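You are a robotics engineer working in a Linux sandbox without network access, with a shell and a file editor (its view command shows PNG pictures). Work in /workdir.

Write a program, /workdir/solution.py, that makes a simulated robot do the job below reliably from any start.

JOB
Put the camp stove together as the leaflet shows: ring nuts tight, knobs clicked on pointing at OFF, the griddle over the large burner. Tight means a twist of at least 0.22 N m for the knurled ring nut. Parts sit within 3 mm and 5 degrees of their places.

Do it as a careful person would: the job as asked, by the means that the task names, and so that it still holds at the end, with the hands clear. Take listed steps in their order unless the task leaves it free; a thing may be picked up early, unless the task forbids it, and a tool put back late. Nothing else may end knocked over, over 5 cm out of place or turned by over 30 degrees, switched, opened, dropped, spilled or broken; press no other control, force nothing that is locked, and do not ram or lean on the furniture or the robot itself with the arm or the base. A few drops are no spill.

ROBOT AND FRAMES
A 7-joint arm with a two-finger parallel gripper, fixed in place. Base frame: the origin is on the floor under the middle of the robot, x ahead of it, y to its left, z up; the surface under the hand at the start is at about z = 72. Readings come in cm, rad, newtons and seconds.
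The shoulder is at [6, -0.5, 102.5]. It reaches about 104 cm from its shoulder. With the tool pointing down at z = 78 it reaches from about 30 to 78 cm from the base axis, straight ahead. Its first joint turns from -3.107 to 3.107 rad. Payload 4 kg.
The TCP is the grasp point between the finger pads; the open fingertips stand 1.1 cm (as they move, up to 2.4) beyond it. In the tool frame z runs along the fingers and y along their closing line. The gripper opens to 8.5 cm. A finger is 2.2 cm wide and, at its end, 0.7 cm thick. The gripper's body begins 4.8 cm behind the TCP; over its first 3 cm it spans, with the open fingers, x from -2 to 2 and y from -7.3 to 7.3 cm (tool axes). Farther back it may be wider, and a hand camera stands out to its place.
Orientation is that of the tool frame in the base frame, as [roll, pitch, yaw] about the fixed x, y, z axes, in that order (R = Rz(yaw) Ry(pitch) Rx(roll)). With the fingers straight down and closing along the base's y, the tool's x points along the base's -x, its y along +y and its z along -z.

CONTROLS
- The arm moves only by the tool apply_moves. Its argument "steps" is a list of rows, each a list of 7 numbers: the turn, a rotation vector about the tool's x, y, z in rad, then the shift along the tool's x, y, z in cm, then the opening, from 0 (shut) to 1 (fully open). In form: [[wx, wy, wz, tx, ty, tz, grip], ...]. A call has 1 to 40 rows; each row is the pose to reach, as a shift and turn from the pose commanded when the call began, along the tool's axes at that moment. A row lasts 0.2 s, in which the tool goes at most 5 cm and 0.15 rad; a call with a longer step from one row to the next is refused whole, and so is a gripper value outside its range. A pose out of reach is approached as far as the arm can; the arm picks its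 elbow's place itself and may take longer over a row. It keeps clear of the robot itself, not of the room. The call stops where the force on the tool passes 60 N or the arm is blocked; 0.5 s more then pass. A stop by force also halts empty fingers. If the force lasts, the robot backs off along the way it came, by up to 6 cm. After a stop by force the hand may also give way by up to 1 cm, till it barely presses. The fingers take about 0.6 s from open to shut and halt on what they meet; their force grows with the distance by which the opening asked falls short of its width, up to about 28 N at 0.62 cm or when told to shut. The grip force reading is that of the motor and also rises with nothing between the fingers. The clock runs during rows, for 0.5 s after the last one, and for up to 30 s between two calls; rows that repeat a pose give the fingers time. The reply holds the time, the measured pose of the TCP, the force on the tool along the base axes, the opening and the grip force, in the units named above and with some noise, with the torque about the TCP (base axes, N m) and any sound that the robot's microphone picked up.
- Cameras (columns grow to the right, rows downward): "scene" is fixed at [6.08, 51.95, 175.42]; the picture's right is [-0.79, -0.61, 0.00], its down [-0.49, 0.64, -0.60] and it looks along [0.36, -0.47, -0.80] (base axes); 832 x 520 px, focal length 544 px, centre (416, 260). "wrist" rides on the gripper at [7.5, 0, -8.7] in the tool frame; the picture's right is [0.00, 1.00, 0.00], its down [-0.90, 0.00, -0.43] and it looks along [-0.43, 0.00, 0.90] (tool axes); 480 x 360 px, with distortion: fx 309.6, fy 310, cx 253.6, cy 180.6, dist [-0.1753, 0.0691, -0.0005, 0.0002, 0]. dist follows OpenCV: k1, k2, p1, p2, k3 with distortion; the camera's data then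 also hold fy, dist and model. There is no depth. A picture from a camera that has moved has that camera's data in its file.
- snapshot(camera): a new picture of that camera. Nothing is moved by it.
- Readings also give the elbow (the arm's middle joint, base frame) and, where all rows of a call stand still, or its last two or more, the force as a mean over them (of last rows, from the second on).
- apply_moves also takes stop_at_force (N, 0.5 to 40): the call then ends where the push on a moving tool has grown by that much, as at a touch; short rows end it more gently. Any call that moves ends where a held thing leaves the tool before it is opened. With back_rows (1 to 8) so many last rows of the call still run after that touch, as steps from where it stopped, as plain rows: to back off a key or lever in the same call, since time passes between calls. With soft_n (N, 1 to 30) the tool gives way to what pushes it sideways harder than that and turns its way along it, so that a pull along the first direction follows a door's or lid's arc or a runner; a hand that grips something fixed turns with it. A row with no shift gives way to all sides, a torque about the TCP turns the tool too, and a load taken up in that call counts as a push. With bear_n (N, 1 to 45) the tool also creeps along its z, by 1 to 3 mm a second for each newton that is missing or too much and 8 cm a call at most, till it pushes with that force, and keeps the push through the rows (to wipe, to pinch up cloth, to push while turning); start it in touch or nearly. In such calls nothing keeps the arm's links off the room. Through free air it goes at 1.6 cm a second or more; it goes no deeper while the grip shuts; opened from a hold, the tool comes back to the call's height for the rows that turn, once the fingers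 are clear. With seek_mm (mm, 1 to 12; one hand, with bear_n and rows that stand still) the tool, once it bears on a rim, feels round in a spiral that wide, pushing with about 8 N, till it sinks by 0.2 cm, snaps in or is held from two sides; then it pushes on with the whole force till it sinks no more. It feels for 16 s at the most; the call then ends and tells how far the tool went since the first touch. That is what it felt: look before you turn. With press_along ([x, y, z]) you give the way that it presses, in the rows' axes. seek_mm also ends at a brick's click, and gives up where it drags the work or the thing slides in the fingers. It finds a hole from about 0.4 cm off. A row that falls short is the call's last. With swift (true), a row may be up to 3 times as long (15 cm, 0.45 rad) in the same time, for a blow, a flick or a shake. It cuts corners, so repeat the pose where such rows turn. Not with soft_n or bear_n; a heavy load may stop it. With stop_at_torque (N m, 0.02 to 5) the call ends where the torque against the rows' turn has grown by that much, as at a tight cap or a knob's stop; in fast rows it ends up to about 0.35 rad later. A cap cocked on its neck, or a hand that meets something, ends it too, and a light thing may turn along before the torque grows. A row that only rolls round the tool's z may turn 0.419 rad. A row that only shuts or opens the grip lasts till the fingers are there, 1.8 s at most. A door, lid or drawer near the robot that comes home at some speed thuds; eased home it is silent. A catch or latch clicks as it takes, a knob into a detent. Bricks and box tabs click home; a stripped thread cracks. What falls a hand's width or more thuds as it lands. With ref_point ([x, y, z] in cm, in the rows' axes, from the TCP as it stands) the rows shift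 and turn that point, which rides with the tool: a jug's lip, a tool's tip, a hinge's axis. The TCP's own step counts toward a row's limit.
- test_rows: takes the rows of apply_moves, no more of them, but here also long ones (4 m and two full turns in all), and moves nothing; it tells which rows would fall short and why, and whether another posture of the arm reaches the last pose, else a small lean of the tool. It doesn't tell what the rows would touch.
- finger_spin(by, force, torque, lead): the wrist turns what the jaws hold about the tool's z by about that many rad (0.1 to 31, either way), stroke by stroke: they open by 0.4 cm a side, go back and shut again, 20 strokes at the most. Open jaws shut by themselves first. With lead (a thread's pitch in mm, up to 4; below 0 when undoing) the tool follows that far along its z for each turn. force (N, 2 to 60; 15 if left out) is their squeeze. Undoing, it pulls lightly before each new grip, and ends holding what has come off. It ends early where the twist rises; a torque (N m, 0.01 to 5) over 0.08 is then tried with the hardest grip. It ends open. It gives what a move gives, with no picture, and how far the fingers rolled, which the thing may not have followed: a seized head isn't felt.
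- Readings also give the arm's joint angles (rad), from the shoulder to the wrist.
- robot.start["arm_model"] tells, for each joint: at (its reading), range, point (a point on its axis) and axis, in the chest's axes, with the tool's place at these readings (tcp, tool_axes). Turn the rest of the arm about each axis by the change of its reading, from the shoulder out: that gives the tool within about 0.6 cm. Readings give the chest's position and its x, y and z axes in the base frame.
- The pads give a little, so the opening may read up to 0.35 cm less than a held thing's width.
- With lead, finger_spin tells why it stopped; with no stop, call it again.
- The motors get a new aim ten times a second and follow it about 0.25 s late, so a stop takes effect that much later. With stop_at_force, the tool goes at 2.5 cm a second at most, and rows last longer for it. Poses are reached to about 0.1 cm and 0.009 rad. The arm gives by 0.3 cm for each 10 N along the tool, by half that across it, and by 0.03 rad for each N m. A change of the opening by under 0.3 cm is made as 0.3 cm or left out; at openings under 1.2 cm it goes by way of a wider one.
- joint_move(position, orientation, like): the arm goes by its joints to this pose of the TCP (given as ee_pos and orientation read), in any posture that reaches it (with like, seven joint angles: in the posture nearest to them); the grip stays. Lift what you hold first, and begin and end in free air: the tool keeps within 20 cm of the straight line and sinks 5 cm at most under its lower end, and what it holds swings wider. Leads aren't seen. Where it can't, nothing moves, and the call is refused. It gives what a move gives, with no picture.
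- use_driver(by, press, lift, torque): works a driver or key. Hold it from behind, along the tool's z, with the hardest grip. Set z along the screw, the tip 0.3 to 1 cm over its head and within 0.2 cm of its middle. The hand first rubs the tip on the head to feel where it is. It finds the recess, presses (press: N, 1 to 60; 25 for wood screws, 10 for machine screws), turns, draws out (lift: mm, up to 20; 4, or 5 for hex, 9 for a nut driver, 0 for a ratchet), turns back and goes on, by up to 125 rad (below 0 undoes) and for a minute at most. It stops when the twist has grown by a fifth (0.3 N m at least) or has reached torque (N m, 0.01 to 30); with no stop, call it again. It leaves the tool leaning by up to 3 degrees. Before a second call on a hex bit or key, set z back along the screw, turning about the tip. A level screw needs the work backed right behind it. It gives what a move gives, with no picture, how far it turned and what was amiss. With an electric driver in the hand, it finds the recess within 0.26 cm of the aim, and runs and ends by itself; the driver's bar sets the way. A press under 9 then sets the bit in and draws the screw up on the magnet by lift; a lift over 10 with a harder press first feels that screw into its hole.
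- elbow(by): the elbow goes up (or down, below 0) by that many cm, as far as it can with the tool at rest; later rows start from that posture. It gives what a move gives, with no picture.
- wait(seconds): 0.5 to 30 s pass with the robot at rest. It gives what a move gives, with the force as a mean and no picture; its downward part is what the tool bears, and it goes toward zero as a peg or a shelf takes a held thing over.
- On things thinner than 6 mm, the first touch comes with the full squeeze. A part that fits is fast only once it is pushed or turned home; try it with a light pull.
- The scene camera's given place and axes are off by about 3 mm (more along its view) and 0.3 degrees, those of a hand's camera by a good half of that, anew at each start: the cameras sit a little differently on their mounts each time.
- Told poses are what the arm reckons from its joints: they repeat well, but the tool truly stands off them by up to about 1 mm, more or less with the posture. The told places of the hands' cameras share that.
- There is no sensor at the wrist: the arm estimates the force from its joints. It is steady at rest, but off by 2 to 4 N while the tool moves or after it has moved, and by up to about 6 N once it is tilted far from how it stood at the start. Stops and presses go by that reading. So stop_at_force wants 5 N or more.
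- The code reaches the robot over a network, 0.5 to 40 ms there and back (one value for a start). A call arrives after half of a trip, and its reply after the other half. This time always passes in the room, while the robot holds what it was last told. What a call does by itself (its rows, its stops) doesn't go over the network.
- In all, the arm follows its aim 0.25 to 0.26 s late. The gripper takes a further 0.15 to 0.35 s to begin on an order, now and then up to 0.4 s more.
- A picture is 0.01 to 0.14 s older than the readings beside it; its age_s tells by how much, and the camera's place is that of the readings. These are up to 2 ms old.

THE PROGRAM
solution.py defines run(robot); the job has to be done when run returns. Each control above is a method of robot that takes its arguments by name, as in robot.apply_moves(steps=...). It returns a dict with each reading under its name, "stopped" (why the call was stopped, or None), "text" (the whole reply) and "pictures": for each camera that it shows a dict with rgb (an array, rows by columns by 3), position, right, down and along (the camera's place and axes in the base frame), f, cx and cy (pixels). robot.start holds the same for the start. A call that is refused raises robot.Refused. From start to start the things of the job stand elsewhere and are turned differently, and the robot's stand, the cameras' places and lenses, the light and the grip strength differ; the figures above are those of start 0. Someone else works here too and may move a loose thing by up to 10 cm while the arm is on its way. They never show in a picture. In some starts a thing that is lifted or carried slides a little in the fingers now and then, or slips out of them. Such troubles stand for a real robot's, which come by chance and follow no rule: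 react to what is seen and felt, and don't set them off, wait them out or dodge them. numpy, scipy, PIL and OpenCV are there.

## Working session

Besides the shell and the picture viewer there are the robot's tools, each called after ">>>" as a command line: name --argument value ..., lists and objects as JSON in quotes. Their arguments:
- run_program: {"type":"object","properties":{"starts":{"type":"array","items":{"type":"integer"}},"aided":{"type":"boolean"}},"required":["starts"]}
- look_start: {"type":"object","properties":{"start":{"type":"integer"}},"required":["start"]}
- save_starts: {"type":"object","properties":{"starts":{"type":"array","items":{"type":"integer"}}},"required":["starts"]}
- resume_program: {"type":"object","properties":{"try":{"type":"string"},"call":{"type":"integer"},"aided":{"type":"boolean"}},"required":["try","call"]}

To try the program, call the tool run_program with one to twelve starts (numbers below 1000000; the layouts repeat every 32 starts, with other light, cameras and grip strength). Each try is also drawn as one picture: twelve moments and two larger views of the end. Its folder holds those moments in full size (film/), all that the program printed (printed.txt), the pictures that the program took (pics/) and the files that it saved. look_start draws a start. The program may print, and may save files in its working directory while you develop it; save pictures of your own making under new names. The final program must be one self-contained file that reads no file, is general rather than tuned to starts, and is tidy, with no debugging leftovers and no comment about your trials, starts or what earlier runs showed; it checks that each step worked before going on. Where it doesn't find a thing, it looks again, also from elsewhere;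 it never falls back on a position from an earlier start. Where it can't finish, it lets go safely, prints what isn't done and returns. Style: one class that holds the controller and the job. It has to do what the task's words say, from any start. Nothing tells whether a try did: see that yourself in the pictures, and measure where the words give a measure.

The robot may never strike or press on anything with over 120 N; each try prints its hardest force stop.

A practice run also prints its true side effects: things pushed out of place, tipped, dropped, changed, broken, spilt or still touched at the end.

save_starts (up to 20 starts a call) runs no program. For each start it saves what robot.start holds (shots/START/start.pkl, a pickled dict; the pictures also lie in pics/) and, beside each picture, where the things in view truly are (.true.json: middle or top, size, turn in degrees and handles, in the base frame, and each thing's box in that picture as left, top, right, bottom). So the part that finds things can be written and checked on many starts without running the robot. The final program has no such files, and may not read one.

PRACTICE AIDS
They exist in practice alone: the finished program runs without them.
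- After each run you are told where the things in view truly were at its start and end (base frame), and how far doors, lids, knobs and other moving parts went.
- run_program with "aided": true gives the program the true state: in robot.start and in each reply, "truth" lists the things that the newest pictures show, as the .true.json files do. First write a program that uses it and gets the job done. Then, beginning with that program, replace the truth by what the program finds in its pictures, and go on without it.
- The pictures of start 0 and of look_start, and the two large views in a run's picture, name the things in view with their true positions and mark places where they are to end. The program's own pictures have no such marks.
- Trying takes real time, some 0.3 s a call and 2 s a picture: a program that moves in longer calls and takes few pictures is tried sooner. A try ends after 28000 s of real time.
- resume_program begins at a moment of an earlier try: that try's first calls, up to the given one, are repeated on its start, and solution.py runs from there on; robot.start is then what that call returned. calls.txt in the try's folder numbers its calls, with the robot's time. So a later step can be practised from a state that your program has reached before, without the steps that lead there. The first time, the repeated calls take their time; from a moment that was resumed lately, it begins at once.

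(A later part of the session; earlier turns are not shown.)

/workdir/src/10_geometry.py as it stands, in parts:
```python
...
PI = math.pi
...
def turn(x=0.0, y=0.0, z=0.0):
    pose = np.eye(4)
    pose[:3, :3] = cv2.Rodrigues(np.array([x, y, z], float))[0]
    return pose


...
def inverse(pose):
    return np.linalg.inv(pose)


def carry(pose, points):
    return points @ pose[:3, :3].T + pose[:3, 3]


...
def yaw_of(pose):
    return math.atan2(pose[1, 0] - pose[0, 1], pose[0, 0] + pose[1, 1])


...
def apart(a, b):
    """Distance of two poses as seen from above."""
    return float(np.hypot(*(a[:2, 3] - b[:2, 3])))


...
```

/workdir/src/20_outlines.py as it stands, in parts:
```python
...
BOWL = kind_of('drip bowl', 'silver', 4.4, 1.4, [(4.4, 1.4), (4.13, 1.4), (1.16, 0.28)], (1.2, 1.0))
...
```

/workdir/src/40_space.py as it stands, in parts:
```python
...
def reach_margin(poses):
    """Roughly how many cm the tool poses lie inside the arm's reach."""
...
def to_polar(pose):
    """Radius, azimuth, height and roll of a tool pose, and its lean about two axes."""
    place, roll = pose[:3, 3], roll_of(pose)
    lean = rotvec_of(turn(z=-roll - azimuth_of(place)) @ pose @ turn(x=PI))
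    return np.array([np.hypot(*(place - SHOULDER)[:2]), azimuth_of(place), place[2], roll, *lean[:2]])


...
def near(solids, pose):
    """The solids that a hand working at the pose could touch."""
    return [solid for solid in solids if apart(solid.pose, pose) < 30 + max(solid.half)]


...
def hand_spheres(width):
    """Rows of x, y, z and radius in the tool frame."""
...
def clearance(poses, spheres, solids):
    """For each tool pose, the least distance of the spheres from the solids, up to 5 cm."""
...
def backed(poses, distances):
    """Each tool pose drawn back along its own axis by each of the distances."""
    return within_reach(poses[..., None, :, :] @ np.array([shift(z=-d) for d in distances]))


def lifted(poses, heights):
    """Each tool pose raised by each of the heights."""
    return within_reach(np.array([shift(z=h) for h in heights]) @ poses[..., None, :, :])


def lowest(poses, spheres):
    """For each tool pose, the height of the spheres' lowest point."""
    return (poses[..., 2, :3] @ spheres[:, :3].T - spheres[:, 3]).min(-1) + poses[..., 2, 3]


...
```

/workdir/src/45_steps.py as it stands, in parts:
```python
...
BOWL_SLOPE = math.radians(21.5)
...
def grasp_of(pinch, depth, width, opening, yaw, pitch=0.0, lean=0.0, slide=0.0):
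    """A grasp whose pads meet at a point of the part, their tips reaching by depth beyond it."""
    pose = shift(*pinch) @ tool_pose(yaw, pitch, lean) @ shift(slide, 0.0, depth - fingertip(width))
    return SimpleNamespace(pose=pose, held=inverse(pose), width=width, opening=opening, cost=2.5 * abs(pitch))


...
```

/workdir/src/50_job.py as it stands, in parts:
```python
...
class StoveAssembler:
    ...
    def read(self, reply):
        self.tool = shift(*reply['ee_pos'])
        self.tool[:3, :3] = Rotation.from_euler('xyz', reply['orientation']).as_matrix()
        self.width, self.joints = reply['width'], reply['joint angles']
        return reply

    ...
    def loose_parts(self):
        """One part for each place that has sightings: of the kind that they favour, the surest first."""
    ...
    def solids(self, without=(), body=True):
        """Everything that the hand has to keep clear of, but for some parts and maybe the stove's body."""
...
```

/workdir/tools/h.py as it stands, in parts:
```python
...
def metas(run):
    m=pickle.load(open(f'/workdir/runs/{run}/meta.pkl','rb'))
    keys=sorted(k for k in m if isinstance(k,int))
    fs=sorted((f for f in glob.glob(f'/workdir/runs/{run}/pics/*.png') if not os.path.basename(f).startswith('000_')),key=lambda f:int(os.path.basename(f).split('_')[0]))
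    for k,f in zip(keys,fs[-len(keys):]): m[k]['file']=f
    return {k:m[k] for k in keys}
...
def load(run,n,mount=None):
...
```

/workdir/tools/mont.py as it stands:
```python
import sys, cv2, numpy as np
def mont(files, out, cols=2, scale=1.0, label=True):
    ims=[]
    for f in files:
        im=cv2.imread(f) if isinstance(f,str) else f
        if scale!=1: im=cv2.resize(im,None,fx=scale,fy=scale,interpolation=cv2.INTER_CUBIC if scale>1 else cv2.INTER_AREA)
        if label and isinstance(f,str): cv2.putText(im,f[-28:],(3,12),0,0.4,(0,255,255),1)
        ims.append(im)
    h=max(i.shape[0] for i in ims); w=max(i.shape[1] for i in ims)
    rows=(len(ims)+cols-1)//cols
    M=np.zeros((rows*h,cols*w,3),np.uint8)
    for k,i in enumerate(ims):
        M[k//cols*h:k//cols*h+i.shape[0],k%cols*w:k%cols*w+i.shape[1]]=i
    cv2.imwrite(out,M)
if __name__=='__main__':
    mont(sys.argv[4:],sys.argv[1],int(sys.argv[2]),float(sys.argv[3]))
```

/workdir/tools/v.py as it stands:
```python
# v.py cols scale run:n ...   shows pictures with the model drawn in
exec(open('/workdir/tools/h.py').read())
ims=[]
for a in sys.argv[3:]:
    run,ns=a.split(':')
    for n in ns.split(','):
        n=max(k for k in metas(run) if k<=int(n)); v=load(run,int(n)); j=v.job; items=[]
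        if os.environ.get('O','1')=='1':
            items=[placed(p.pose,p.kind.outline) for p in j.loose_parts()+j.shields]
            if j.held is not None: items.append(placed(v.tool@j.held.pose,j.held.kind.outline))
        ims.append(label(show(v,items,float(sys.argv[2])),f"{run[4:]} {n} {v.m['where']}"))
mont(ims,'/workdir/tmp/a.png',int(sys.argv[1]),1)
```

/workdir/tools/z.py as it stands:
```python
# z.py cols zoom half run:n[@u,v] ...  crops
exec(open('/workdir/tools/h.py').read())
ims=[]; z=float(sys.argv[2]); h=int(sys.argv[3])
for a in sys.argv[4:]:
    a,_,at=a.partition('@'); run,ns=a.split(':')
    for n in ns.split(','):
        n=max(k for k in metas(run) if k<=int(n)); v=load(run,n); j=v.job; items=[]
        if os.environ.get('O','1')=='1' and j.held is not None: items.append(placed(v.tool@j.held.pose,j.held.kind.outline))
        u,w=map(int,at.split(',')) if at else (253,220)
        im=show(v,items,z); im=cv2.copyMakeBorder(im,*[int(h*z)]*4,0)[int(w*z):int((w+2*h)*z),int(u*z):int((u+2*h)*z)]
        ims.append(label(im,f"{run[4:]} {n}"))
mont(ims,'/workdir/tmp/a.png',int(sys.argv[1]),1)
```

View /workdir/tmp/a.png

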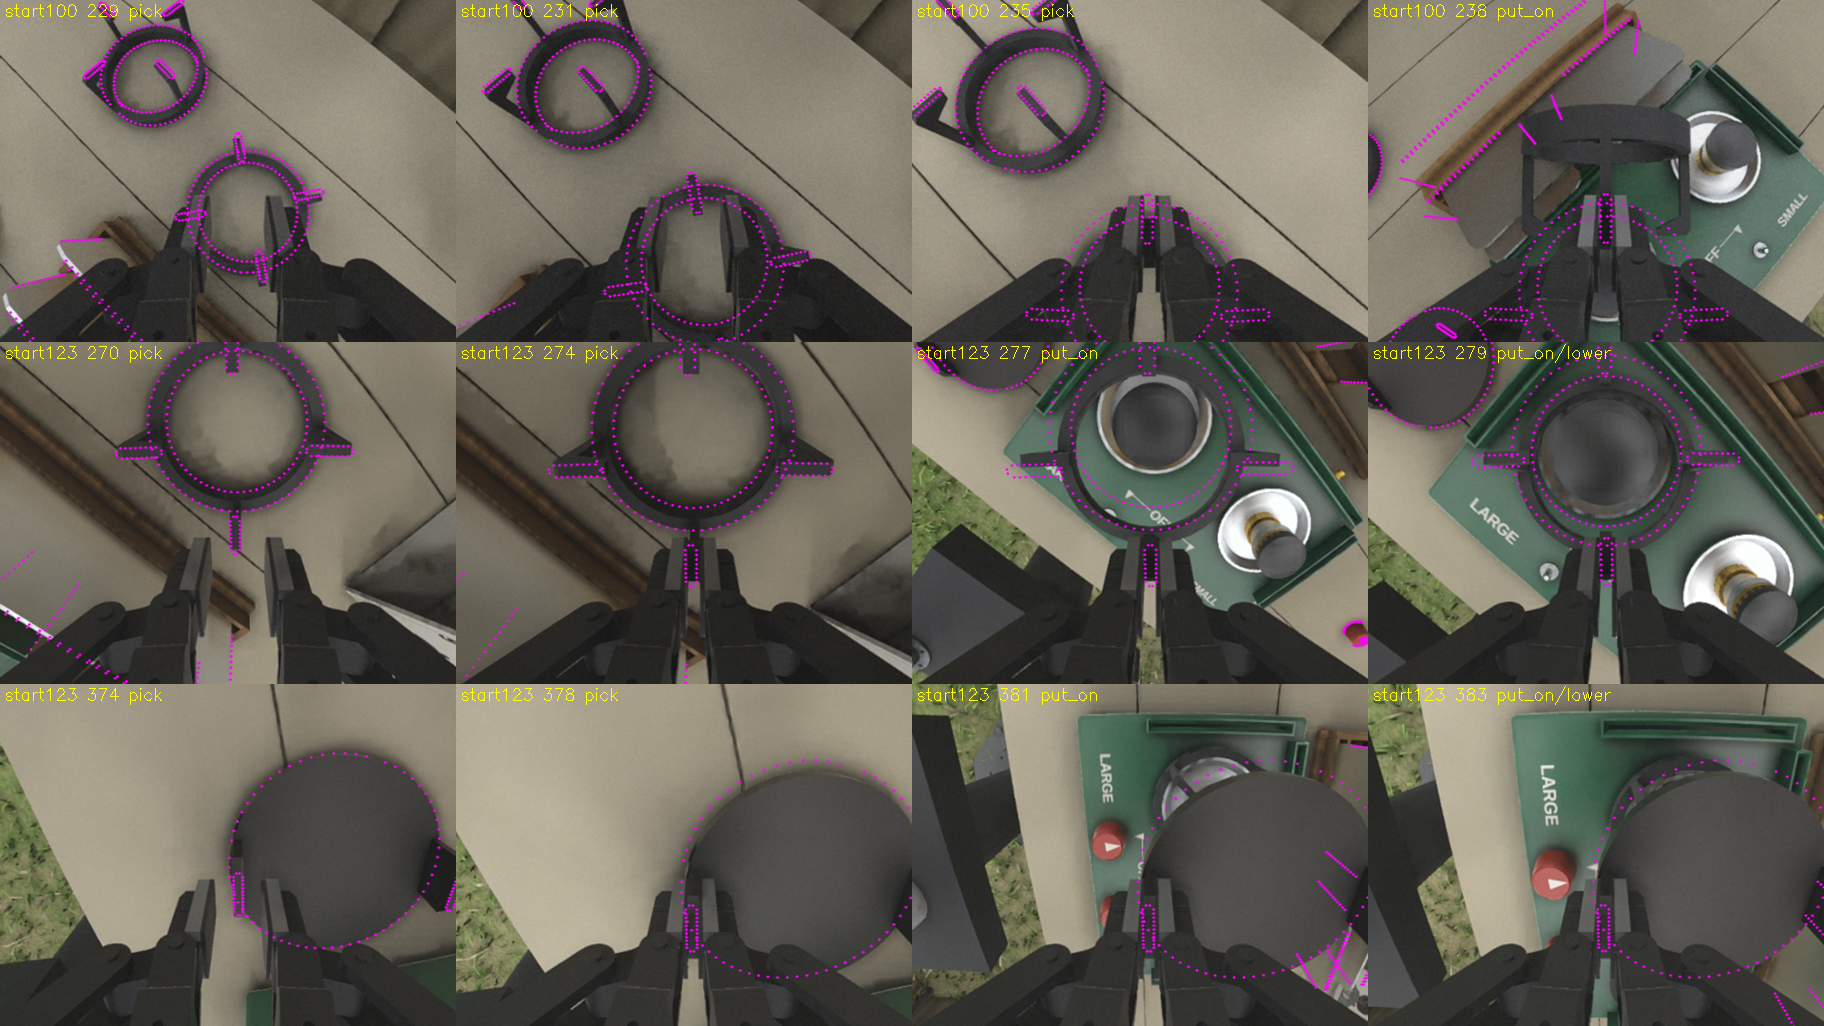

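```bash
cd /workdir; cat runs/019_start32/printed.txt | head -20; grep -h "picked" runs/020_start1*/log.txt | awk '{print $6}' | tr '\n' ' '; echo; for s in 115; do sed -n '/STEP 10/,/STEP 12/p;/STEP 14/,/STEP 15/p' runs/020_start$s/log.txt | grep -v " plan" | cut -c1-200; done; sed -n '/STEP 11/,/STEP 12/p' runs/020_start123/log.txt | cut -c1-200; grep -A3 "374  941" runs/020_start123/log.txt; O=0 python3 tools/z.py 3 1.7 180 020_start123:372,374,378@330,180 020_start123:390,392@250,180 020_start123:279@250,180
```

```text
A [2, 3, 3] 0.48 r65 az25 roll0.06 lean[-0.  0.]
B [0, 0, 1] 0.48 r65 az25 roll0.06 lean[-0.  0.]
C [0, 0, 1] 0.48 r65 az25 roll0.06 lean[-0. -0.]
D [0, 0, 0] 0.48 r64 az25 roll0.06 lean[ -0. -20.]
E there is no way to take the pan support
E2 there is no way to take the pan support
F the pan support is not where it was
G [36, 36, 36] 7.68 r67 az28 roll-0.77 lean[-0. -0.]
G2 [21, 21, 22] 7.68 r65 az29 roll-0.80 lean[-0. -0.]
H [0, 0, 0] 2.09 r67 az31 roll-0.03 lean[-0. -0.]
326 s10 MISHAP in pick/plan : there is no way to take the pan support
328 s10 MISHAP in pick/plan : there is no way to take the pan support
329 s10 MISHAP in pick/plan : there is no way to take the pan support
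331 s10 MISHAP in pick/plan : there is no way to take the pan support
336 s10 MISHAP in pick/confirm : the pan support is not where it was
fitted 10, 5 notes
0.43 0.4 3.33 3.37 5.21 3.76 5.15 3.76 5.35 3.93 0.49 0.49 0.4 0.36 0.43 0.36 3.41 3.29 5.16 3.79 5.11 3.79 5.4 4.01 0.48 0.48 3.0 2.93 0.41 0.24 0.24 0.24 0.23 0.44 3.35 3.41 5.2 3.8 5.2 3.77 5.41 3.93 0.47 0.47 0.47 2.91 2.91 0.39 
[ 268  816.2] STEP 10 pan support
[ 270  819.5]   confirm m0.58 s1.00 [-0.    0.03  0.  ] [ 0.   0.  -0.1] 
[ 273  822.3]   confirm m0.57 s1.00 [-0.04 -0.    0.  ] [0. 0. 0.] 
[ 280  834.0]   hold SLID m0.27 | m0.50 [-0.1  -1.   -0.72] [-9.  -0.3 -0.1] w 0.48 
[ 280  834.0]   follow r55 az23 roll-1.17 lean[  0. -24.] m0.57 s0.65 [ 0.03  0.06 -0.  ] [0. 0. 0.] | m0.84 s1.00 [0.03 0.07 0.  ] [ 0.  0. -0.]
[ 282  836.3]   hold  m0.50 | m0.50  w 0.48 
[ 284  841.7]   press 6.0 gap -0.09 xy [0.03 0.02] stopped [-0.2, 0.1, -2.8]
[ 287  844.5]   seat m0.58 s1.00 [ 0.04  0.02 -0.03] [-0.1 -0.1 -0.6] 
[ 287  844.5] STEP 11 pan support
[ 289  847.9]   confirm m0.61 s1.00 [-0.01  0.02  0.  ] [ 0.   0.  -0.1] 
[ 291  849.9]   confirm m0.55 s1.00 [0.01 0.01 0.  ] [0. 0. 0.] 
[ 298  862.5]   hold SLID m0.28 | m0.51 [-0.83 -0.01 -0.66] [0.  8.5 0.1] w 0.48 
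[ 298  862.5]   follow r51 az-1 roll0.81 lean[  0. -20.] m0.62 s0.70 [-0.    0.02 -0.01] [ 0.   0.  -0.2] | m0.84 s1.00 [-0.03 -0.05  0.  ] [ 0.  0. -0.]
[ 300  864.8]   hold SLID m0.38 | m0.60 [-0.35 -0.04 -0.23] [0.  3.3 0. ] w 0.48 
[ 302  866.6]   hold  m0.56 | m0.56  w 0.48 
[ 304  872.1]   press 6.0 gap -0.02 xy [-0.01 -0.03] stopped [0.9, 2.4, -2.5]
[ 307  875.1]   seat m0.57 s1.00 [ 0.   -0.   -0.02] [-0.2 -0.2 -0.1] 
[ 307  875.1] STEP 12 knob
[ 347  937.7] STEP 14 griddle
[ 349  941.4]   confirm m0.62 s0.92 [-0.01  0.14  0.  ] [  0.    0.  -73.4] 
[ 351  944.8]   confirm m0.57 s0.91 [0.04 0.02 0.  ] [0. 0. 0.] 
[ 353  946.7]   confirm m0.56 s0.78 [-0.04  0.02  0.  ] [0. 0. 0.] 
[ 360  957.4]   hold  m0.71 | m0.71  w 0.41 
[ 360  957.4]   follow r52 az19 roll1.25 lean[0. 0.] m0.85 s0.48 [ 0.02  0.02 -0.  ] [0. 0. 0.]
[ 362  959.4]   hold  m0.56 | m0.56  w 0.41 
[ 364  963.7]   press 6.0 gap -0.02 xy [-0.03 -0.03] stopped [0.0, 1.9, -1.8]
[ 367  966.5]   seat m0.74 s0.94 [0.09 0.04 0.  ] [-0.  -0.5  0.4] 
[ 367  966.5] STEP 15 short wind shield
[ 310  843.4] STEP 11 pan support
[ 310  843.4]   plan r40 az-26 roll0.44 lean[-0. -0.] room 5.00 cpu 0.9
[ 312  846.6]   confirm m0.61 s1.00 [-0.03  0.01  0.  ] [0.  0.  0.2] 
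[ 312  846.6]   plan r40 az-26 roll0.45 lean[-0.  0.] room 5.00 cpu 0.8
[ 314  849.5]   confirm m0.55 s0.93 [0.02 0.03 0.  ] [0.  0.  0.1] 
[ 319  855.1]   picked w 0.47 [0.52, 0.52] vs plan [ 0.09 -0.1   0.06] [ 0.2 -0.1 -0.2] free [ 0.   -0.    0.01] [ 0.  0. -0.]
[ 321  859.5]   hold SLID m0.24 | m0.52 [-1.52 -0.02 -0.93] [0.  9.1 0.1] w 0.47 
[ 321  859.5]   follow r37 az-7 roll0.92 lean[-0. -0.] m0.51 s0.58 [ 0.05  0.06 -0.  ] [ 0.  0. -0.] | m0.56 s1.00 [0.07 0.02 0.  ] [0. 0. 0.]
[ 323  861.9]   hold SLID m0.54 | m0.63 [ 0.01 -0.01  0.02] [-0.   4.5 -0.1] w 0.47 
[ 325  863.9]   hold  m0.63 | m0.63  w 0.47 
[ 327  869.3]   press 6.0 gap 0.06 xy [ 0.02 -0.01] stopped [1.6, -0.1, -2.6]
[ 330  872.1]   seat m0.51 s0.98 [-0.03  0.02  0.01] [0.  0.1 0.1] 
[ 330  872.1] STEP 12 knob
[ 374  941.0]   confirm m0.42 s0.77 [0.01 0.22 0.  ] [ 0.   0.  -2.5] 
[ 379  946.7]   picked w 0.39 [0.74, 0.54] vs plan [ 0. -0.  0.] [0. 0. 0.] free [-0.01 -0.05  0.17] [-0.7 -0.5  0. ]
[ 381  951.4]   hold  m0.21 | m0.71  w 0.39 
[ 381  951.4]   follow r37 az20 roll1.22 lean[0. 0.] m0.87 s0.44 [ 0.07  0.03 -0.  ] [0. 0. 0.]
```

View /workdir/tmp/a.png

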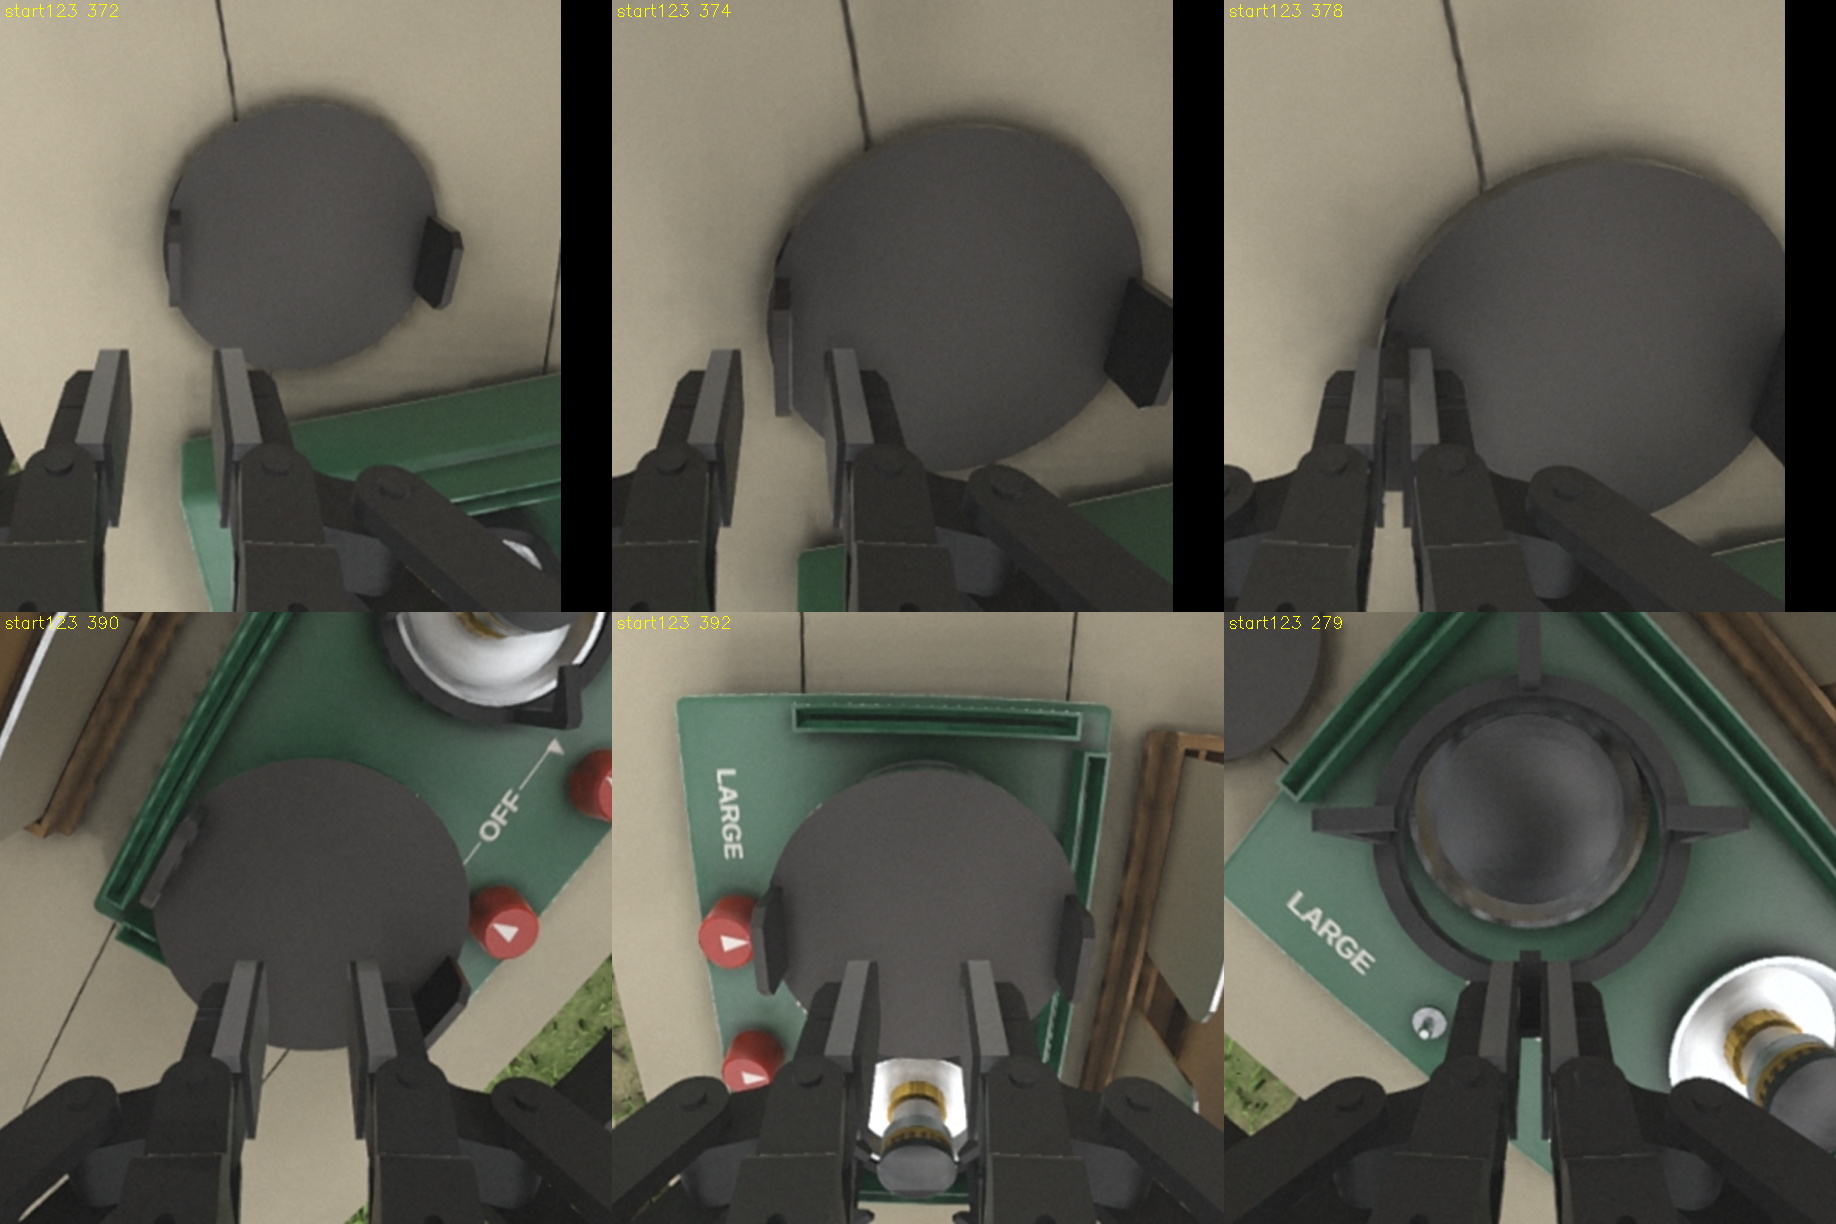

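```bash
cd /workdir; for f in runs/009*/log.txt runs/01[01]*/log.txt runs/018*/log.txt runs/020*/log.txt; do awk -v f=$(basename $(dirname $f)) '/STEP/{s=$0; sub(/.*STEP /,"",s)} /SLID/{ if (s !~ /support/ || f !~ /018/) {x=$0; sub(/.*SLID/,"",x); print f, s, x}} /SLIP/{x=$0; sub(/.*SLIP/,"SLIP",x); print f, s, x}' $f 2>/dev/null; done | cut -c1-140 | grep -v "drip bowl  m" | head -60; ls runs/011_start0 runs/009_start0 | head -20
```

```text
011_start0 10 pan support  m0.26 | m0.47 px16.0 [-1.05  0.   -0.6 ] [ 0.1 11.4  0. ] w 0.49 TRUE d[-0.12 -0.09 -0.23] tilt 11 yaw -89.0/45
011_start0 10 pan support  m0.48 | m0.56 px3.1 [-0.1   0.02 -0.42] [0.  1.6 0.2] w 0.49 TRUE d[-0.16 -0.1  -0.04] tilt 2 yaw -90.0/45
011_start0 14 griddle  m0.20 | m0.52 px4.7 [-0.01 -0.31 -0.25] [-3.1  0.5  0.2] w 0.4 TRUE d[ 0.03 -0.01  0.24] tilt 0 yaw -92.0/0
011_start12 2 ring nut  m0.80 px2.7 | m0.80 [ 0.02 -0.07 -0.08] [ 0.7 -0.   0. ] w 3.35 TRUE d[-10.8  -33.82 -13.27] tilt 0 yaw -32.0/60
011_start12 4 large burner cup  m0.83 | m0.83 px3.2 [-0.02 -0.16  0.01] [0.1 0.  0. ] w 5.13 TRUE d[-0.06 -0.03 -0.05] tilt 0 yaw 77.0/91
011_start12 10 pan support  m0.34 | m0.48 px8.6 [-0.03 -0.37 -0.35] [-8.4  0.4 -0.2] w 0.49 TRUE d[-0.26 -0.22  0.06] tilt 4 yaw -89.0/-45
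011_start12 10 pan support  m0.47 | m0.56 px3.6 [ 0.02 -0.05 -0.08] [ 3.1 -0.4  0.1] w 0.49 TRUE d[-0.1  -0.1  -0.01] tilt 3 yaw -89.0/-44
011_start12 11 pan support  m0.40 | m0.47 px3.9 [-0.06 -0.22 -0.24] [-3.   0.4  0.2] w 0.49 TRUE d[-0.07 -0.09  0.02] tilt 3 yaw 91.0/-44
011_start12 14 griddle  m0.63 | m0.64 px3.2 [-0.04 -0.01 -0.16] [0.9 0.6 0.1] w 0.41 TRUE d[ 0.04 -0.05  0.09] tilt 0 yaw -89.0/-180
011_start19 14 griddle  m0.70 | m0.71 px3.8 [-0.    0.04 -0.25] [1.2 0.3 0. ] w 0.4 TRUE d[-0.1   0.02  0.2 ] tilt 1 yaw 88.0/-179
011_start25 3 ring nut SLIP ring nut tool [41.96, 25.9, 82.94] since grip 4.4 moved [ 0.37 11.18  8.29]
011_start25 9 small burner top  m0.96 px3.3 | m0.95 [-0.17 -0.02 -0.04] [ 1.1 -1.3 -0. ] w 3.96 TRUE d[0.09 0.12 0.07] tilt 1 yaw 52.0/33
011_start25 10 pan support  m0.23 | m0.49 px14.0 [-0.07 -0.92 -0.75] [-8.3  0.4  0.2] w 0.48 TRUE d[ 0.02  0.14 -0.08] tilt 11 yaw -132.0/4
011_start25 10 pan support  m0.37 | m0.58 px4.4 [ 0.01 -0.21 -0.27] [-0.4 -0.1  0. ] w 0.48 TRUE d[-0.06  0.25  0.02] tilt 5 yaw -132.0/3
011_start25 11 pan support  m0.23 | m0.47 px13.9 [-0.91 -0.04 -0.73] [-0.3  8.9 -0.1] w 0.48 TRUE d[ 0.12  0.06 -0.  ] tilt 10 yaw -42.0/3
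011_start25 11 pan support  m0.32 | m0.51 px6.0 [-0.29 -0.02 -0.27] [0.1 0.3 0.1] w 0.48 TRUE d[0.27 0.14 0.02] tilt 5 yaw -42.0/3
011_start4 12 knob  m0.56 px2.9 | m0.41 [0.13 0.07 0.02] [ 1.2  0.3 -0.1] w 3.04 
011_start4 13 knob  m0.65 px2.5 | m0.60 [-0.03 -0.06  0.19] [ 0.7  2.2 -0.1] w 3.0 
011_start8 6 large flame ring  m0.72 px2.5 | m0.64 [-0.15 -0.09 -0.08] [-0.2  0.7 -0. ] w 5.08 TRUE d[-0.01  0.1   0.02] tilt 0 yaw -116.0/4
011_start8 12 knob  m0.89 | m0.90 px4.1 [ 0.16 -0.13 -0.08] [ 0.5  1.  -0. ] w 2.91 
011_start8 14 griddle  m0.45 | m0.52 px3.9 [0.01 0.12 0.01] [-2.2 -0.5 -0. ] w 0.4 TRUE d[-0.09  0.15 -0.02] tilt 1 yaw 135.0/-135
018_start32 12 knob  m0.84 | m0.80 | m0.96 [-0.02  0.07 -0.2 ] [ 0.7 -0.  -0.1] w 3.0 
018_start32 12 knob  m0.28 | m0.58 | m0.87 [-0.12 -0.09 -0.4 ] [-1.6  0.5 -0.2] w 3.0 
018_start32 12 knob  m0.70 | m0.77 | m0.98 [-0.01  0.1   0.38] [-4.6  6.1 -0.4] w 3.0 
018_start32 12 knob  m0.76 | m0.73 | m0.97 [-0.02  0.12 -0.16] [ 0.7 -0.1  0.1] w 2.93 
018_start32 12 knob  m0.84 | m0.84 | m0.98 [-0.03  0.13 -0.04] [-0.   1.  -0.1] w 2.93 
018_start32 12 knob  m0.72 | m0.68 | m0.97 [-0.03  0.12 -0.12] [ 0.9  0.9 -0.7] w 2.93 
018_start32 12 knob  m0.64 | m0.61 | m0.96 [-0.04  0.07 -0.14] [0.7 0.3 0.1] w 2.93 
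018_start32 14 griddle  m0.74 | m0.73 [ 0.06 -0.14 -0.05] [ 0.6 -1.3  0. ] w 0.41 TRUE d[ 0.1  -0.01 -0.03] tilt 1 yaw -91.0/0
018_start36 9 small burner top  m0.92 | m0.94 [-0.17 -0.14 -0.12] [ 1.2 -2.   0. ] w 3.92 TRUE d[0.   0.11 0.15] tilt 0 yaw 158.0/15
018_start36 12 knob  m0.37 | m0.38 | m0.54 [-0.23 -0.22 -0.86] [ 8.7 -8.6  0.1] w 3.0 TRUE d[0.11 0.45 0.82] tilt 0 yaw -46.0/45
018_start36 12 knob  m0.40 | m0.70 | m0.99 [0.34 0.12 0.73] [-9.4  6.6 -0. ] w 3.0 TRUE d[ 0.04  0.07 -0.02] tilt 12 yaw -45.0/45
018_start36 13 knob  m0.93 | m0.93 | m0.99 [ 0.01 -0.18  0.08] [0.4 0.2 0.2] w 2.92 TRUE d[-5.83  5.79 -0.21] tilt 0 yaw -46.0/45
018_start36 14 griddle SLIP griddle tool [35.96, 58.87, 87.3] since grip 4.5 moved [ 4.53 -4.9  11.68]
018_start36 14 griddle  m0.58 | m0.61 [ 0.01 -0.22 -0.38] [-2.4 -0.3  0.1] w 0.4 TRUE d[-0.1  -0.07  0.29] tilt 1 yaw 134.0/45
018_start40 8 large burner top  m0.90 | m0.91 [ 0.01 -0.24 -0.22] [1.3 0.5 0. ] w 5.36 TRUE d[-0.09  0.11  0.16] tilt 1 yaw 102.0/-30
018_start40 9 small burner top  m0.56 | m0.59 [-0.68  0.72 -0.82] [-2.6 -0.6  0.2] w 3.97 TRUE d[0.77 0.38 0.86] tilt 1 yaw 166.0/75
018_start40 12 knob  m0.87 | m0.88 | m0.98 [ 0.23 -0.09 -0.08] [ 0.1  0.1 -1.7] w 2.91 
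018_start40 14 griddle  m0.29 | m0.63 [ 0.04 -0.25 -0.07] [-0.7 -0.7 -0.1] w 0.4 TRUE d[-0.01 -0.03 -0.04] tilt 0 yaw 134.0/45
018_start51 10 pan support SLIP pan support tool [55.76, -11.95, 81.26] since grip 21.4 moved [ 11.49 -59.25   3.64]
018_start51 12 knob  m0.82 | m0.82 | m0.97 [0.05 0.05 0.1 ] [ 1.4  0.5 -0.8] w 2.91 
018_start51 14 griddle  m0.28 | m0.72 [ 0.   -0.16  0.  ] [2.8 0.4 0. ] w 0.39 TRUE d[-0.13  0.09 -0.03] tilt 1 yaw 90.0/0
018_start57 4 large burner cup  m0.84 | m0.54 [-0.01  0.12 -0.01] [0.2 0.1 0. ] w 5.19 TRUE d[ 0.11  0.04 -0.03] tilt 0 yaw -24.0/63
018_start57 10 pan support SLIP pan support tool [30.78, 42.28, 90.57] since grip 7.0 moved [-13.16  21.26  12.94]
018_start57 10 pan support SLIP pan support tool [34.82, 35.92, 90.55] since grip 6.1 moved [-4.99 18.16 12.92]
018_start57 13 knob  m0.31 | m0.59 | m0.90 [-0.1   0.47  0.37] [-10.4  -3.1  -3.5] w 2.93 
018_start57 13 knob SLIP knob tool [43.16, 27.59, 88.48] since grip 22.9 moved [ 41.88 -33.34  13.45]
018_start57 14 griddle  m0.68 | m0.62 [-0.05 -0.03 -0.13] [-0.5  1.   0. ] w 0.41 TRUE d[ 0.03 -0.06  0.15] tilt 1 yaw -43.0/48
020_start100 6 large flame ring  m0.79 | m0.78 [-0.   -0.11 -0.02] [ 0.6 -0.9  0. ] w 5.15 
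020_start115 0 drip bowl SLIP drip bowl tool [71.13, -22.58, 86.98] since grip 3.9 moved [-0.08  0.   12.23]
020_start115 0 drip bowl SLIP drip bowl tool [72.69, -19.44, 76.84] since grip 1.6 moved [ 0.02 -0.01  2.04]
020_start115 10 pan support  m0.27 | m0.50 [-0.1  -1.   -0.72] [-9.  -0.3 -0.1] w 0.48 
020_start115 11 pan support  m0.28 | m0.51 [-0.83 -0.01 -0.66] [0.  8.5 0.1] w 0.48 
020_start115 11 pan support  m0.38 | m0.60 [-0.35 -0.04 -0.23] [0.  3.3 0. ] w 0.48 
020_start115 12 knob  m0.89 | m0.89 | m0.98 [ 0.1   0.06 -0.03] [-0.2 -0.2  0.6] w 3.0 
020_start123 3 ring nut  m0.80 | m0.80 [-0.07  0.15 -0.11] [ 0.8 -1.1 -0. ] w 3.41 
020_start123 4 large burner cup  m0.81 | m0.81 [-0.12  0.12 -0.04] [ 0.3 -0.1 -0. ] w 5.2 
020_start123 6 large flame ring  m0.50 | m0.89 [-0.15  0.03 -0.02] [-0.5 -0.7 -0. ] w 5.2 
020_start123 8 large burner top  m0.77 | m0.87 [-0.04 -0.16 -0.16] [2.  0.5 0. ] w 5.41 
020_start123 9 small burner top  m0.92 | m0.93 [-0.12  0.02 -0.31] [ 0.3  0.1 -0. ] w 3.93 
runs/009_start0:
calls.txt
film
film.png
pics
printed.txt
solution.py
v_001_sweep.pkl
v_001_sweep.png
v_002_sweep.pkl
v_002_sweep.png
v_003_sweep.pkl
v_003_sweep.png
v_004_sweep.pkl
v_004_sweep.png
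v_005_sweep.pkl
v_005_sweep.png
v_006_sweep.pkl
v_006_sweep.png
v_007_sweep.pklbasename: extra operand ‘runs/009_start10’
Try 'basename --help' for more information.
```

```bash
cd /workdir; cat > tmp/b1.py <<'E'
exec(open('/workdir/tools/h.py').read())
v=load('020_start104',max(metas('020_start104'))); j=v.job
p=[p for p in j.loose_parts() if p.kind is BOWL][0]
print(p.pose[:3,3],(inverse(j.rack)@p.pose)[:3,3], j.rack[:2,3], math.degrees(yaw_of(j.rack)),[ (q.kind.name,round(apart(q.pose,p.pose),1)) for q in j.loose_parts() if apart(q.pose,p.pose)<22])
G=[]
for yaw, side, pitch, excess in itertools.product(np.arange(48) * PI / 24, (-1, 1), np.radians((0, -6, 6, 12, 18, 24, 30,36)), (-0.2,-0.11,0.0, 0.11)):
    pinch = carry(turn(z=yaw), np.array([1.1 * math.sin(pitch), side * 4.04, 1.02 + abs(math.sin(pitch))]))
    g = grasp_of(pinch, 0.5, 0.35, 1.3, yaw, pitch, -side * (BOWL_SLOPE + excess)); g.k=(round(math.degrees(yaw)),side,round(math.degrees(pitch)),excess); G.append(g)
P=p.pose@np.array([g.pose for g in G]); m=reach_margin(P); hand=hand_spheres(1.3); S=near(j.solids([p]),p.pose)
ok=np.where((m>-1)&(lowest(P,hand)>72))[0]
ways=np.concatenate([backed(P[ok], (0, 1.5, 3.5, 6, 9)), lifted(P[ok], (3, 7, 11))], 1)
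R=clearance(ways,hand,S); 
for i in np.argsort(-R.min(1))[:25]: print(G[ok[i]].k,'margin %.1f'%m[ok[i]],R[i], to_polar(P[ok[i]])[3].round(2))
E
python3 tmp/b1.py; python3 tools/v.py 2 1.2 020_start104:61
```

```text
[59.99 58.68 72.  ] [ 4.03 12.21  0.  ] [48.37 53.17] -46.387183077589555 [('drip bowl', 0.0), ('small burner top', 19.1), ('pan support', 17.7)]
(30, 1, 24, -0.2) margin 0.6 [1.44 1.4  1.51 2.99 4.6  2.45 5.   5.  ] -0.39
(38, 1, 18, -0.2) margin -0.5 [1.27 1.56 2.26 3.92 5.   2.35 5.   5.  ] -0.25
(22, 1, 30, -0.2) margin 0.9 [1.19 1.16 1.13 2.03 3.85 2.41 4.78 5.  ] -0.53
(15, 1, 36, -0.2) margin 0.5 [1.1  1.06 1.03 1.05 2.89 2.44 4.42 5.  ] -0.67
(45, 1, 18, -0.2) margin 1.1 [0.94 0.98 1.62 3.73 4.61 2.11 5.   5.  ] -0.12
(45, 1, 18, -0.11) margin 0.3 [0.89 0.9  1.36 3.32 4.47 2.   5.   5.  ] -0.14
(38, 1, 24, -0.11) margin 1.1 [0.69 0.65 0.87 2.37 4.2  1.82 4.71 5.  ] -0.29
(60, 1, 12, -0.2) margin 0.5 [0.61 0.68 2.18 3.44 4.02 2.13 5.   5.  ] 0.15
(52, 1, 12, -0.2) margin -0.7 [0.58 0.9  2.33 4.47 4.88 2.06 4.85 5.  ] 0.02
(38, 1, 24, -0.2) margin 2.4 [0.52 0.5  0.89 2.73 4.11 1.74 4.86 5.  ] -0.26
(30, 1, 30, -0.11) margin 1.4 [0.43 0.4  0.4  1.37 3.47 1.7  4.33 5.  ] -0.43
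(60, 1, 12, -0.11) margin 0.7 [0.34 0.31 1.78 3.02 3.51 1.76 5.   5.  ] 0.14
(22, 1, 36, -0.11) margin 0.9 [0.33 0.28 0.29 0.52 2.34 1.72 3.88 5.  ] -0.57
(82, 1, 6, -0.2) margin 0.5 [0.24 0.54 0.77 1.71 3.04 1.09 3.13 4.98] 0.56
(52, 1, 18, -0.2) margin 2.5 [0.27 0.21 1.38 3.44 3.68 1.52 5.   5.  ] 0.01
(52, 1, 12, -0.11) margin -1.0 [0.18 0.41 1.85 4.07 4.44 1.65 4.57 5.  ] 0.0
(75, 1, 6, -0.2) margin -0.4 [0.14 0.93 1.63 2.47 3.62 1.55 2.95 4.57] 0.42
(75, 1, 6, -0.11) margin 0.6 [0.11 0.52 0.99 1.7  2.84 1.65 3.51 5.  ] 0.42
(30, 1, 30, -0.2) margin 3.1 [0.11 0.12 0.11 1.61 3.24 1.48 4.3  5.  ] -0.4
(68, 1, 12, -0.2) margin 1.6 [0.09 0.31 1.89 2.45 3.33 1.89 4.31 5.  ] 0.28
(45, 1, 18, 0.0) margin -0.9 [0.07 0.29 0.81 2.68 4.35 1.09 4.47 5.  ] -0.16
(30, 1, 30, 0.0) margin -0.9 [0.03 0.29 0.54 1.29 3.06 1.23 3.74 5.  ] -0.46
(52, 1, 18, -0.11) margin 2.1 [0.03 0.09 1.02 3.17 3.35 1.26 4.94 5.  ] -0.01
(38, 1, 24, 0.0) margin -0.6 [-0.01  0.56  0.88  1.86  4.25  1.37  4.08  5.  ] -0.31
(60, 1, 12, 0.0) margin 0.6 [ 0.05 -0.05  1.17  2.46  2.86  1.25  4.72  5.  ] 0.12
```

View /workdir/tmp/a.png

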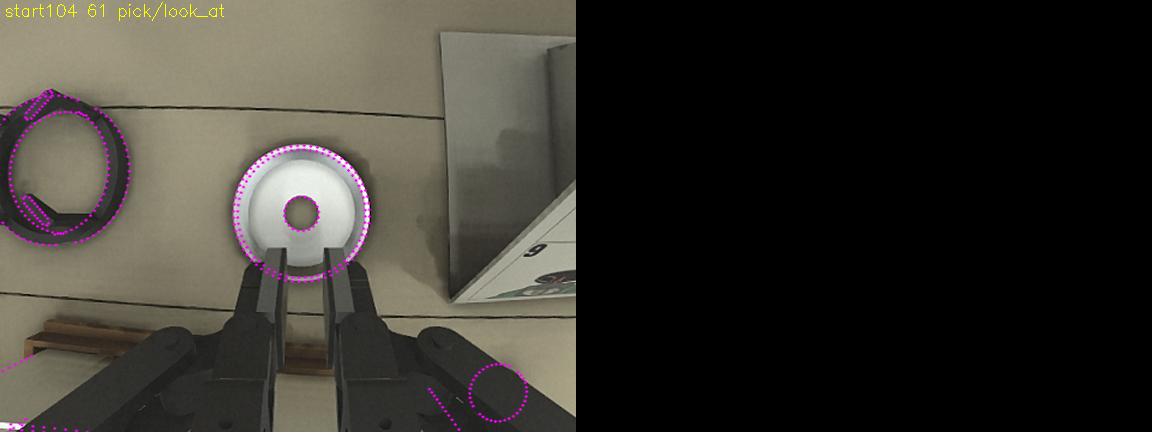

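```bash
cd /workdir; for f in runs/018*/log.txt runs/020*/log.txt; do awk -v f=$(basename $(dirname $f)) '/STEP 2 /{exit} /plan/{p=$0; sub(/.*plan/,"",p); sub(/room.*/,"",p)} /picked/{x=$0; sub(/.*picked/,"",x); sub(/free.*/,"",x); print substr(f,10), p, x} /SLID/{x=$0; sub(/.*SLID/,"",x); sub(/TRUE.*/,"",x); print "      ", x}' $f; done | cut -c1-140; O=0 python3 tools/z.py 4 2.2 100 020_start115:45,49,64,68@253,240
```

```text
32  [-0.    0.08 -0.  ] [-0.3 -0.   1.1] free [-0.  0.  0.] [0.  0.1 0. ]  w 0.41 [0.87, 0.87] vs plan [-0.    0.08 -0.  ] [-0.3 -0.   1.1] 
        m0.32 | m0.77 [ 0.07  0.04 -0.41] [-0.3  1.4  0.1] w 0.41 
32  [-0.07  0.27 -0.01] [-1.6  0.8  4.3] free [-0.07 -0.02  0.08] [-0.8  1.  -0.4]  w 0.19 [0.44, 0.49] vs plan [-0.07  0.27 -0.01] [-1.6  0
        m0.32 | m0.88 [-0.03 -0.33 -0.5 ] [4.  2.  1.4] w 0.19 
36  [ 0.08  0.01 -0.01] [-0.1  0.7  1.1] free [ 0.   -0.01 -0.01] [-0.1  0.1 -0. ]  w 0.4 [0.83, 0.83] vs plan [ 0.08  0.01 -0.01] [-0.1  0.
        m0.63 | m0.87 [-0.01 -0.03 -0.29] [ 1.1  1.4 -0. ] w 0.4 
        m0.91 | m0.90 [-0.03  0.09 -0.11] [2.  0.8 0.4] w 0.4 
        m0.94 | m0.94 [0.05 0.03 0.2 ] [-1.3 -1.5  0.1] w 0.4 
36  [ 0.08 -0.03  0.  ] [ 0.1  0.5 -1.1] free [-0.   -0.02  0.02] [-0.1  0.1 -0. ]  w 0.32 [0.87, 0.87] vs plan [ 0.08 -0.03  0.  ] [ 0.1  0
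        m0.58 | m0.87 [-0.03  0.01 -0.25] [-2.7  1.4 -0.1] w 0.32 
36  [ 0.05  0.03 -0.15] [0.1 1.  0.2] free [-0.    0.01 -0.  ] [0.1 0.2 0.1]  w 0.28 [0.84, 0.85] vs plan [ 0.05  0.03 -0.15] [0.1 1.  0.2] 
        m0.44 | m0.83 [ 0.01  0.02 -0.5 ] [-3.4  1.6 -0.4] w 0.24 
40  [ 0.04 -0.   -0.  ] [-0.7  0.6  1.1] free [ 0. -0. -0.] [-0.1  0.1 -0.1]  w 0.43 [0.83, 0.83] vs plan [ 0.04 -0.   -0.  ] [-0.7  0.6  1.
        m0.25 | m0.93 [ 0.15  0.05 -0.52] [1.8 1.3 0.7] w 0.37 
41  [-0.09 -0.03 -0.  ] [-0.1  0.2 -0. ] free [ 0.01 -0.01 -0.01] [-0.1 -0.  -0. ]  w 0.24 [0.8, 0.8] vs plan [-0.09 -0.03 -0.  ] [-0.1  0.2
        m0.29 | m0.57 [ 0.21 -0.12 -0.71] [-0.4  1.5 -0.3] w 0.24 
        m0.64 | m0.74 [-0.22  0.1   0.3 ] [1.8 2.  0.6] w 0.24 
41  [-0.08 -0.08  0.  ] [ 0.  -0.  -1.1] free [0.   0.01 0.01] [ 0.1  0.1 -0. ]  w 0.41 [0.95, 0.96] vs plan [-0.08 -0.08  0.  ] [ 0.  -0.  
        m0.62 | m0.91 [ 0.02 -0.01 -0.2 ] [2.  0.2 0.1] w 0.41 
51  [ 0.   -0.05  0.01] [0.1 0.2 0. ] free [0.   0.03 0.03] [ 0.2  0.1 -0. ]  w 0.39 [0.79, 0.8] vs plan [ 0.   -0.05  0.01] [0.1 0.2 0. ] 
        m0.53 | m0.81 [-0.08 -0.03 -0.22] [1.8 0.8 0. ] w 0.39 
51  [-0.03  0.03  0.  ] [-0.4 -0.3 -1.1] free [ 0.03 -0.    0.03] [ 0.  -0.2  0. ]  w 0.31 [0.83, 0.83] vs plan [-0.03  0.03  0.  ] [-0.4 -0
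        m0.22 | m0.41 [-0.3   0.05 -0.83] [-0.3 -1.6  0.5] w 0.21 
51  [-0.02 -0.07  0.04] [-1.9  0.5  1. ] free [-0.04 -0.02 -0.01] [-0.2 -0.8  0.1]  w 0.36 [0.53, 0.56] vs plan [-0.02 -0.07  0.04] [-1.9  0
        m0.49 | m0.55 [-0.04 -0.03 -0.21] [ 1.6 -1.   1. ] w 0.36 
57  [-0.05 -0.03  0.  ] [ 0.   0.1 -1. ] free [-0.01  0.01  0.02] [-0.   0.2 -0. ]  w 0.35 [0.79, 0.79] vs plan [-0.05 -0.03  0.  ] [ 0.   0
        m0.51 | m0.60 [ 0.09 -0.1  -0.41] [0.3 1.  0. ] w 0.35 
57  [-0.05 -0.09 -0.01] [-0.1 -0.3  1.1] free [-0.02  0.03 -0.03] [0.1 0.1 0. ]  w 0.23 [0.87, 0.87] vs plan [-0.05 -0.09 -0.01] [-0.1 -0.3 
        m0.37 | m0.80 [-0.04  0.02 -0.45] [-4.  -0.5 -0.5] w 0.23 
100  [ 0.03 -0.03  0.  ] [0.2 0.2 0. ] free [-0.01  0.01  0.01] [0.1 0.1 0. ]  w 0.43 [0.79, 0.79] vs plan [ 0.03 -0.03  0.  ] [0.2 0.2 0. ]
100  [ 0.02  0.08 -0.  ] [ 0.8 -0.4  0.2] free [0.   0.01 0.01] [ 0.1 -0.1  0. ]  w 0.4 [0.85, 0.86] vs plan [ 0.02  0.08 -0.  ] [ 0.8 -0.4 
104  [-0.04 -0.06  0.  ] [ 0.3  0.3 -1. ] free [-0.01  0.01  0.02] [ 0.   0.2 -0. ]  w 0.4 [0.82, 0.82] vs plan [-0.04 -0.06  0.  ] [ 0.3  0
        m0.65 | m0.86 [-0.03 -0.   -0.18] [0.6 1.5 0.1] w 0.4 
115  [0.08 0.02 0.01] [-1.  -0.1  1.1] free [-0.03  0.03  0.04] [0.1 0.1 0. ]  w 0.36 [0.8, 0.8] vs plan [0.08 0.02 0.01] [-1.  -0.1  1.1] 
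115  [ 0.08  0.09 -0.01] [0.  0.7 2.1] free [-0.   -0.01 -0.01] [-0.1  0.  -0. ]  w 0.43 [0.84, 0.84] vs plan [ 0.08  0.09 -0.01] [0.  0.7 2
115  [-0.02 -0.13 -0.01] [-0.3  0.3 -0.2] free [-0.01  0.02  0.03] [0.2 0.1 0. ]  w 0.36 [0.93, 0.93] vs plan [-0.02 -0.13 -0.01] [-0.3  0.3
        m0.59 | m0.95 [-0.06  0.07 -0.11] [1.2 0.5 0.4] w 0.36 
123  [ 0.03 -0.04  0.01] [ 0.8  0.7 -1. ] free [-0.01 -0.04  0.04] [-0.2  0.2  0. ]  w 0.23 [0.89, 0.91] vs plan [ 0.03 -0.04  0.01] [ 0.8  
        m0.40 | m0.57 [-0.02  0.19 -0.81] [-0.3  2.   0.6] w 0.23 
        m0.59 | m0.89 [-0.1  -0.22  0.32] [-3.6  0.1 -1. ] w 0.23 
123  [ 0.03 -0.12 -0.  ] [ 0.   0.2 -2.2] free [ 0.02 -0.   -0.01] [-0.2 -0.1 -0.1]  w 0.44 [0.82, 0.82] vs plan [ 0.03 -0.12 -0.  ] [ 0.   
        m0.40 | m0.84 [ 0.08  0.15 -0.26] [-1.1  1.9  0. ] w 0.44 
```

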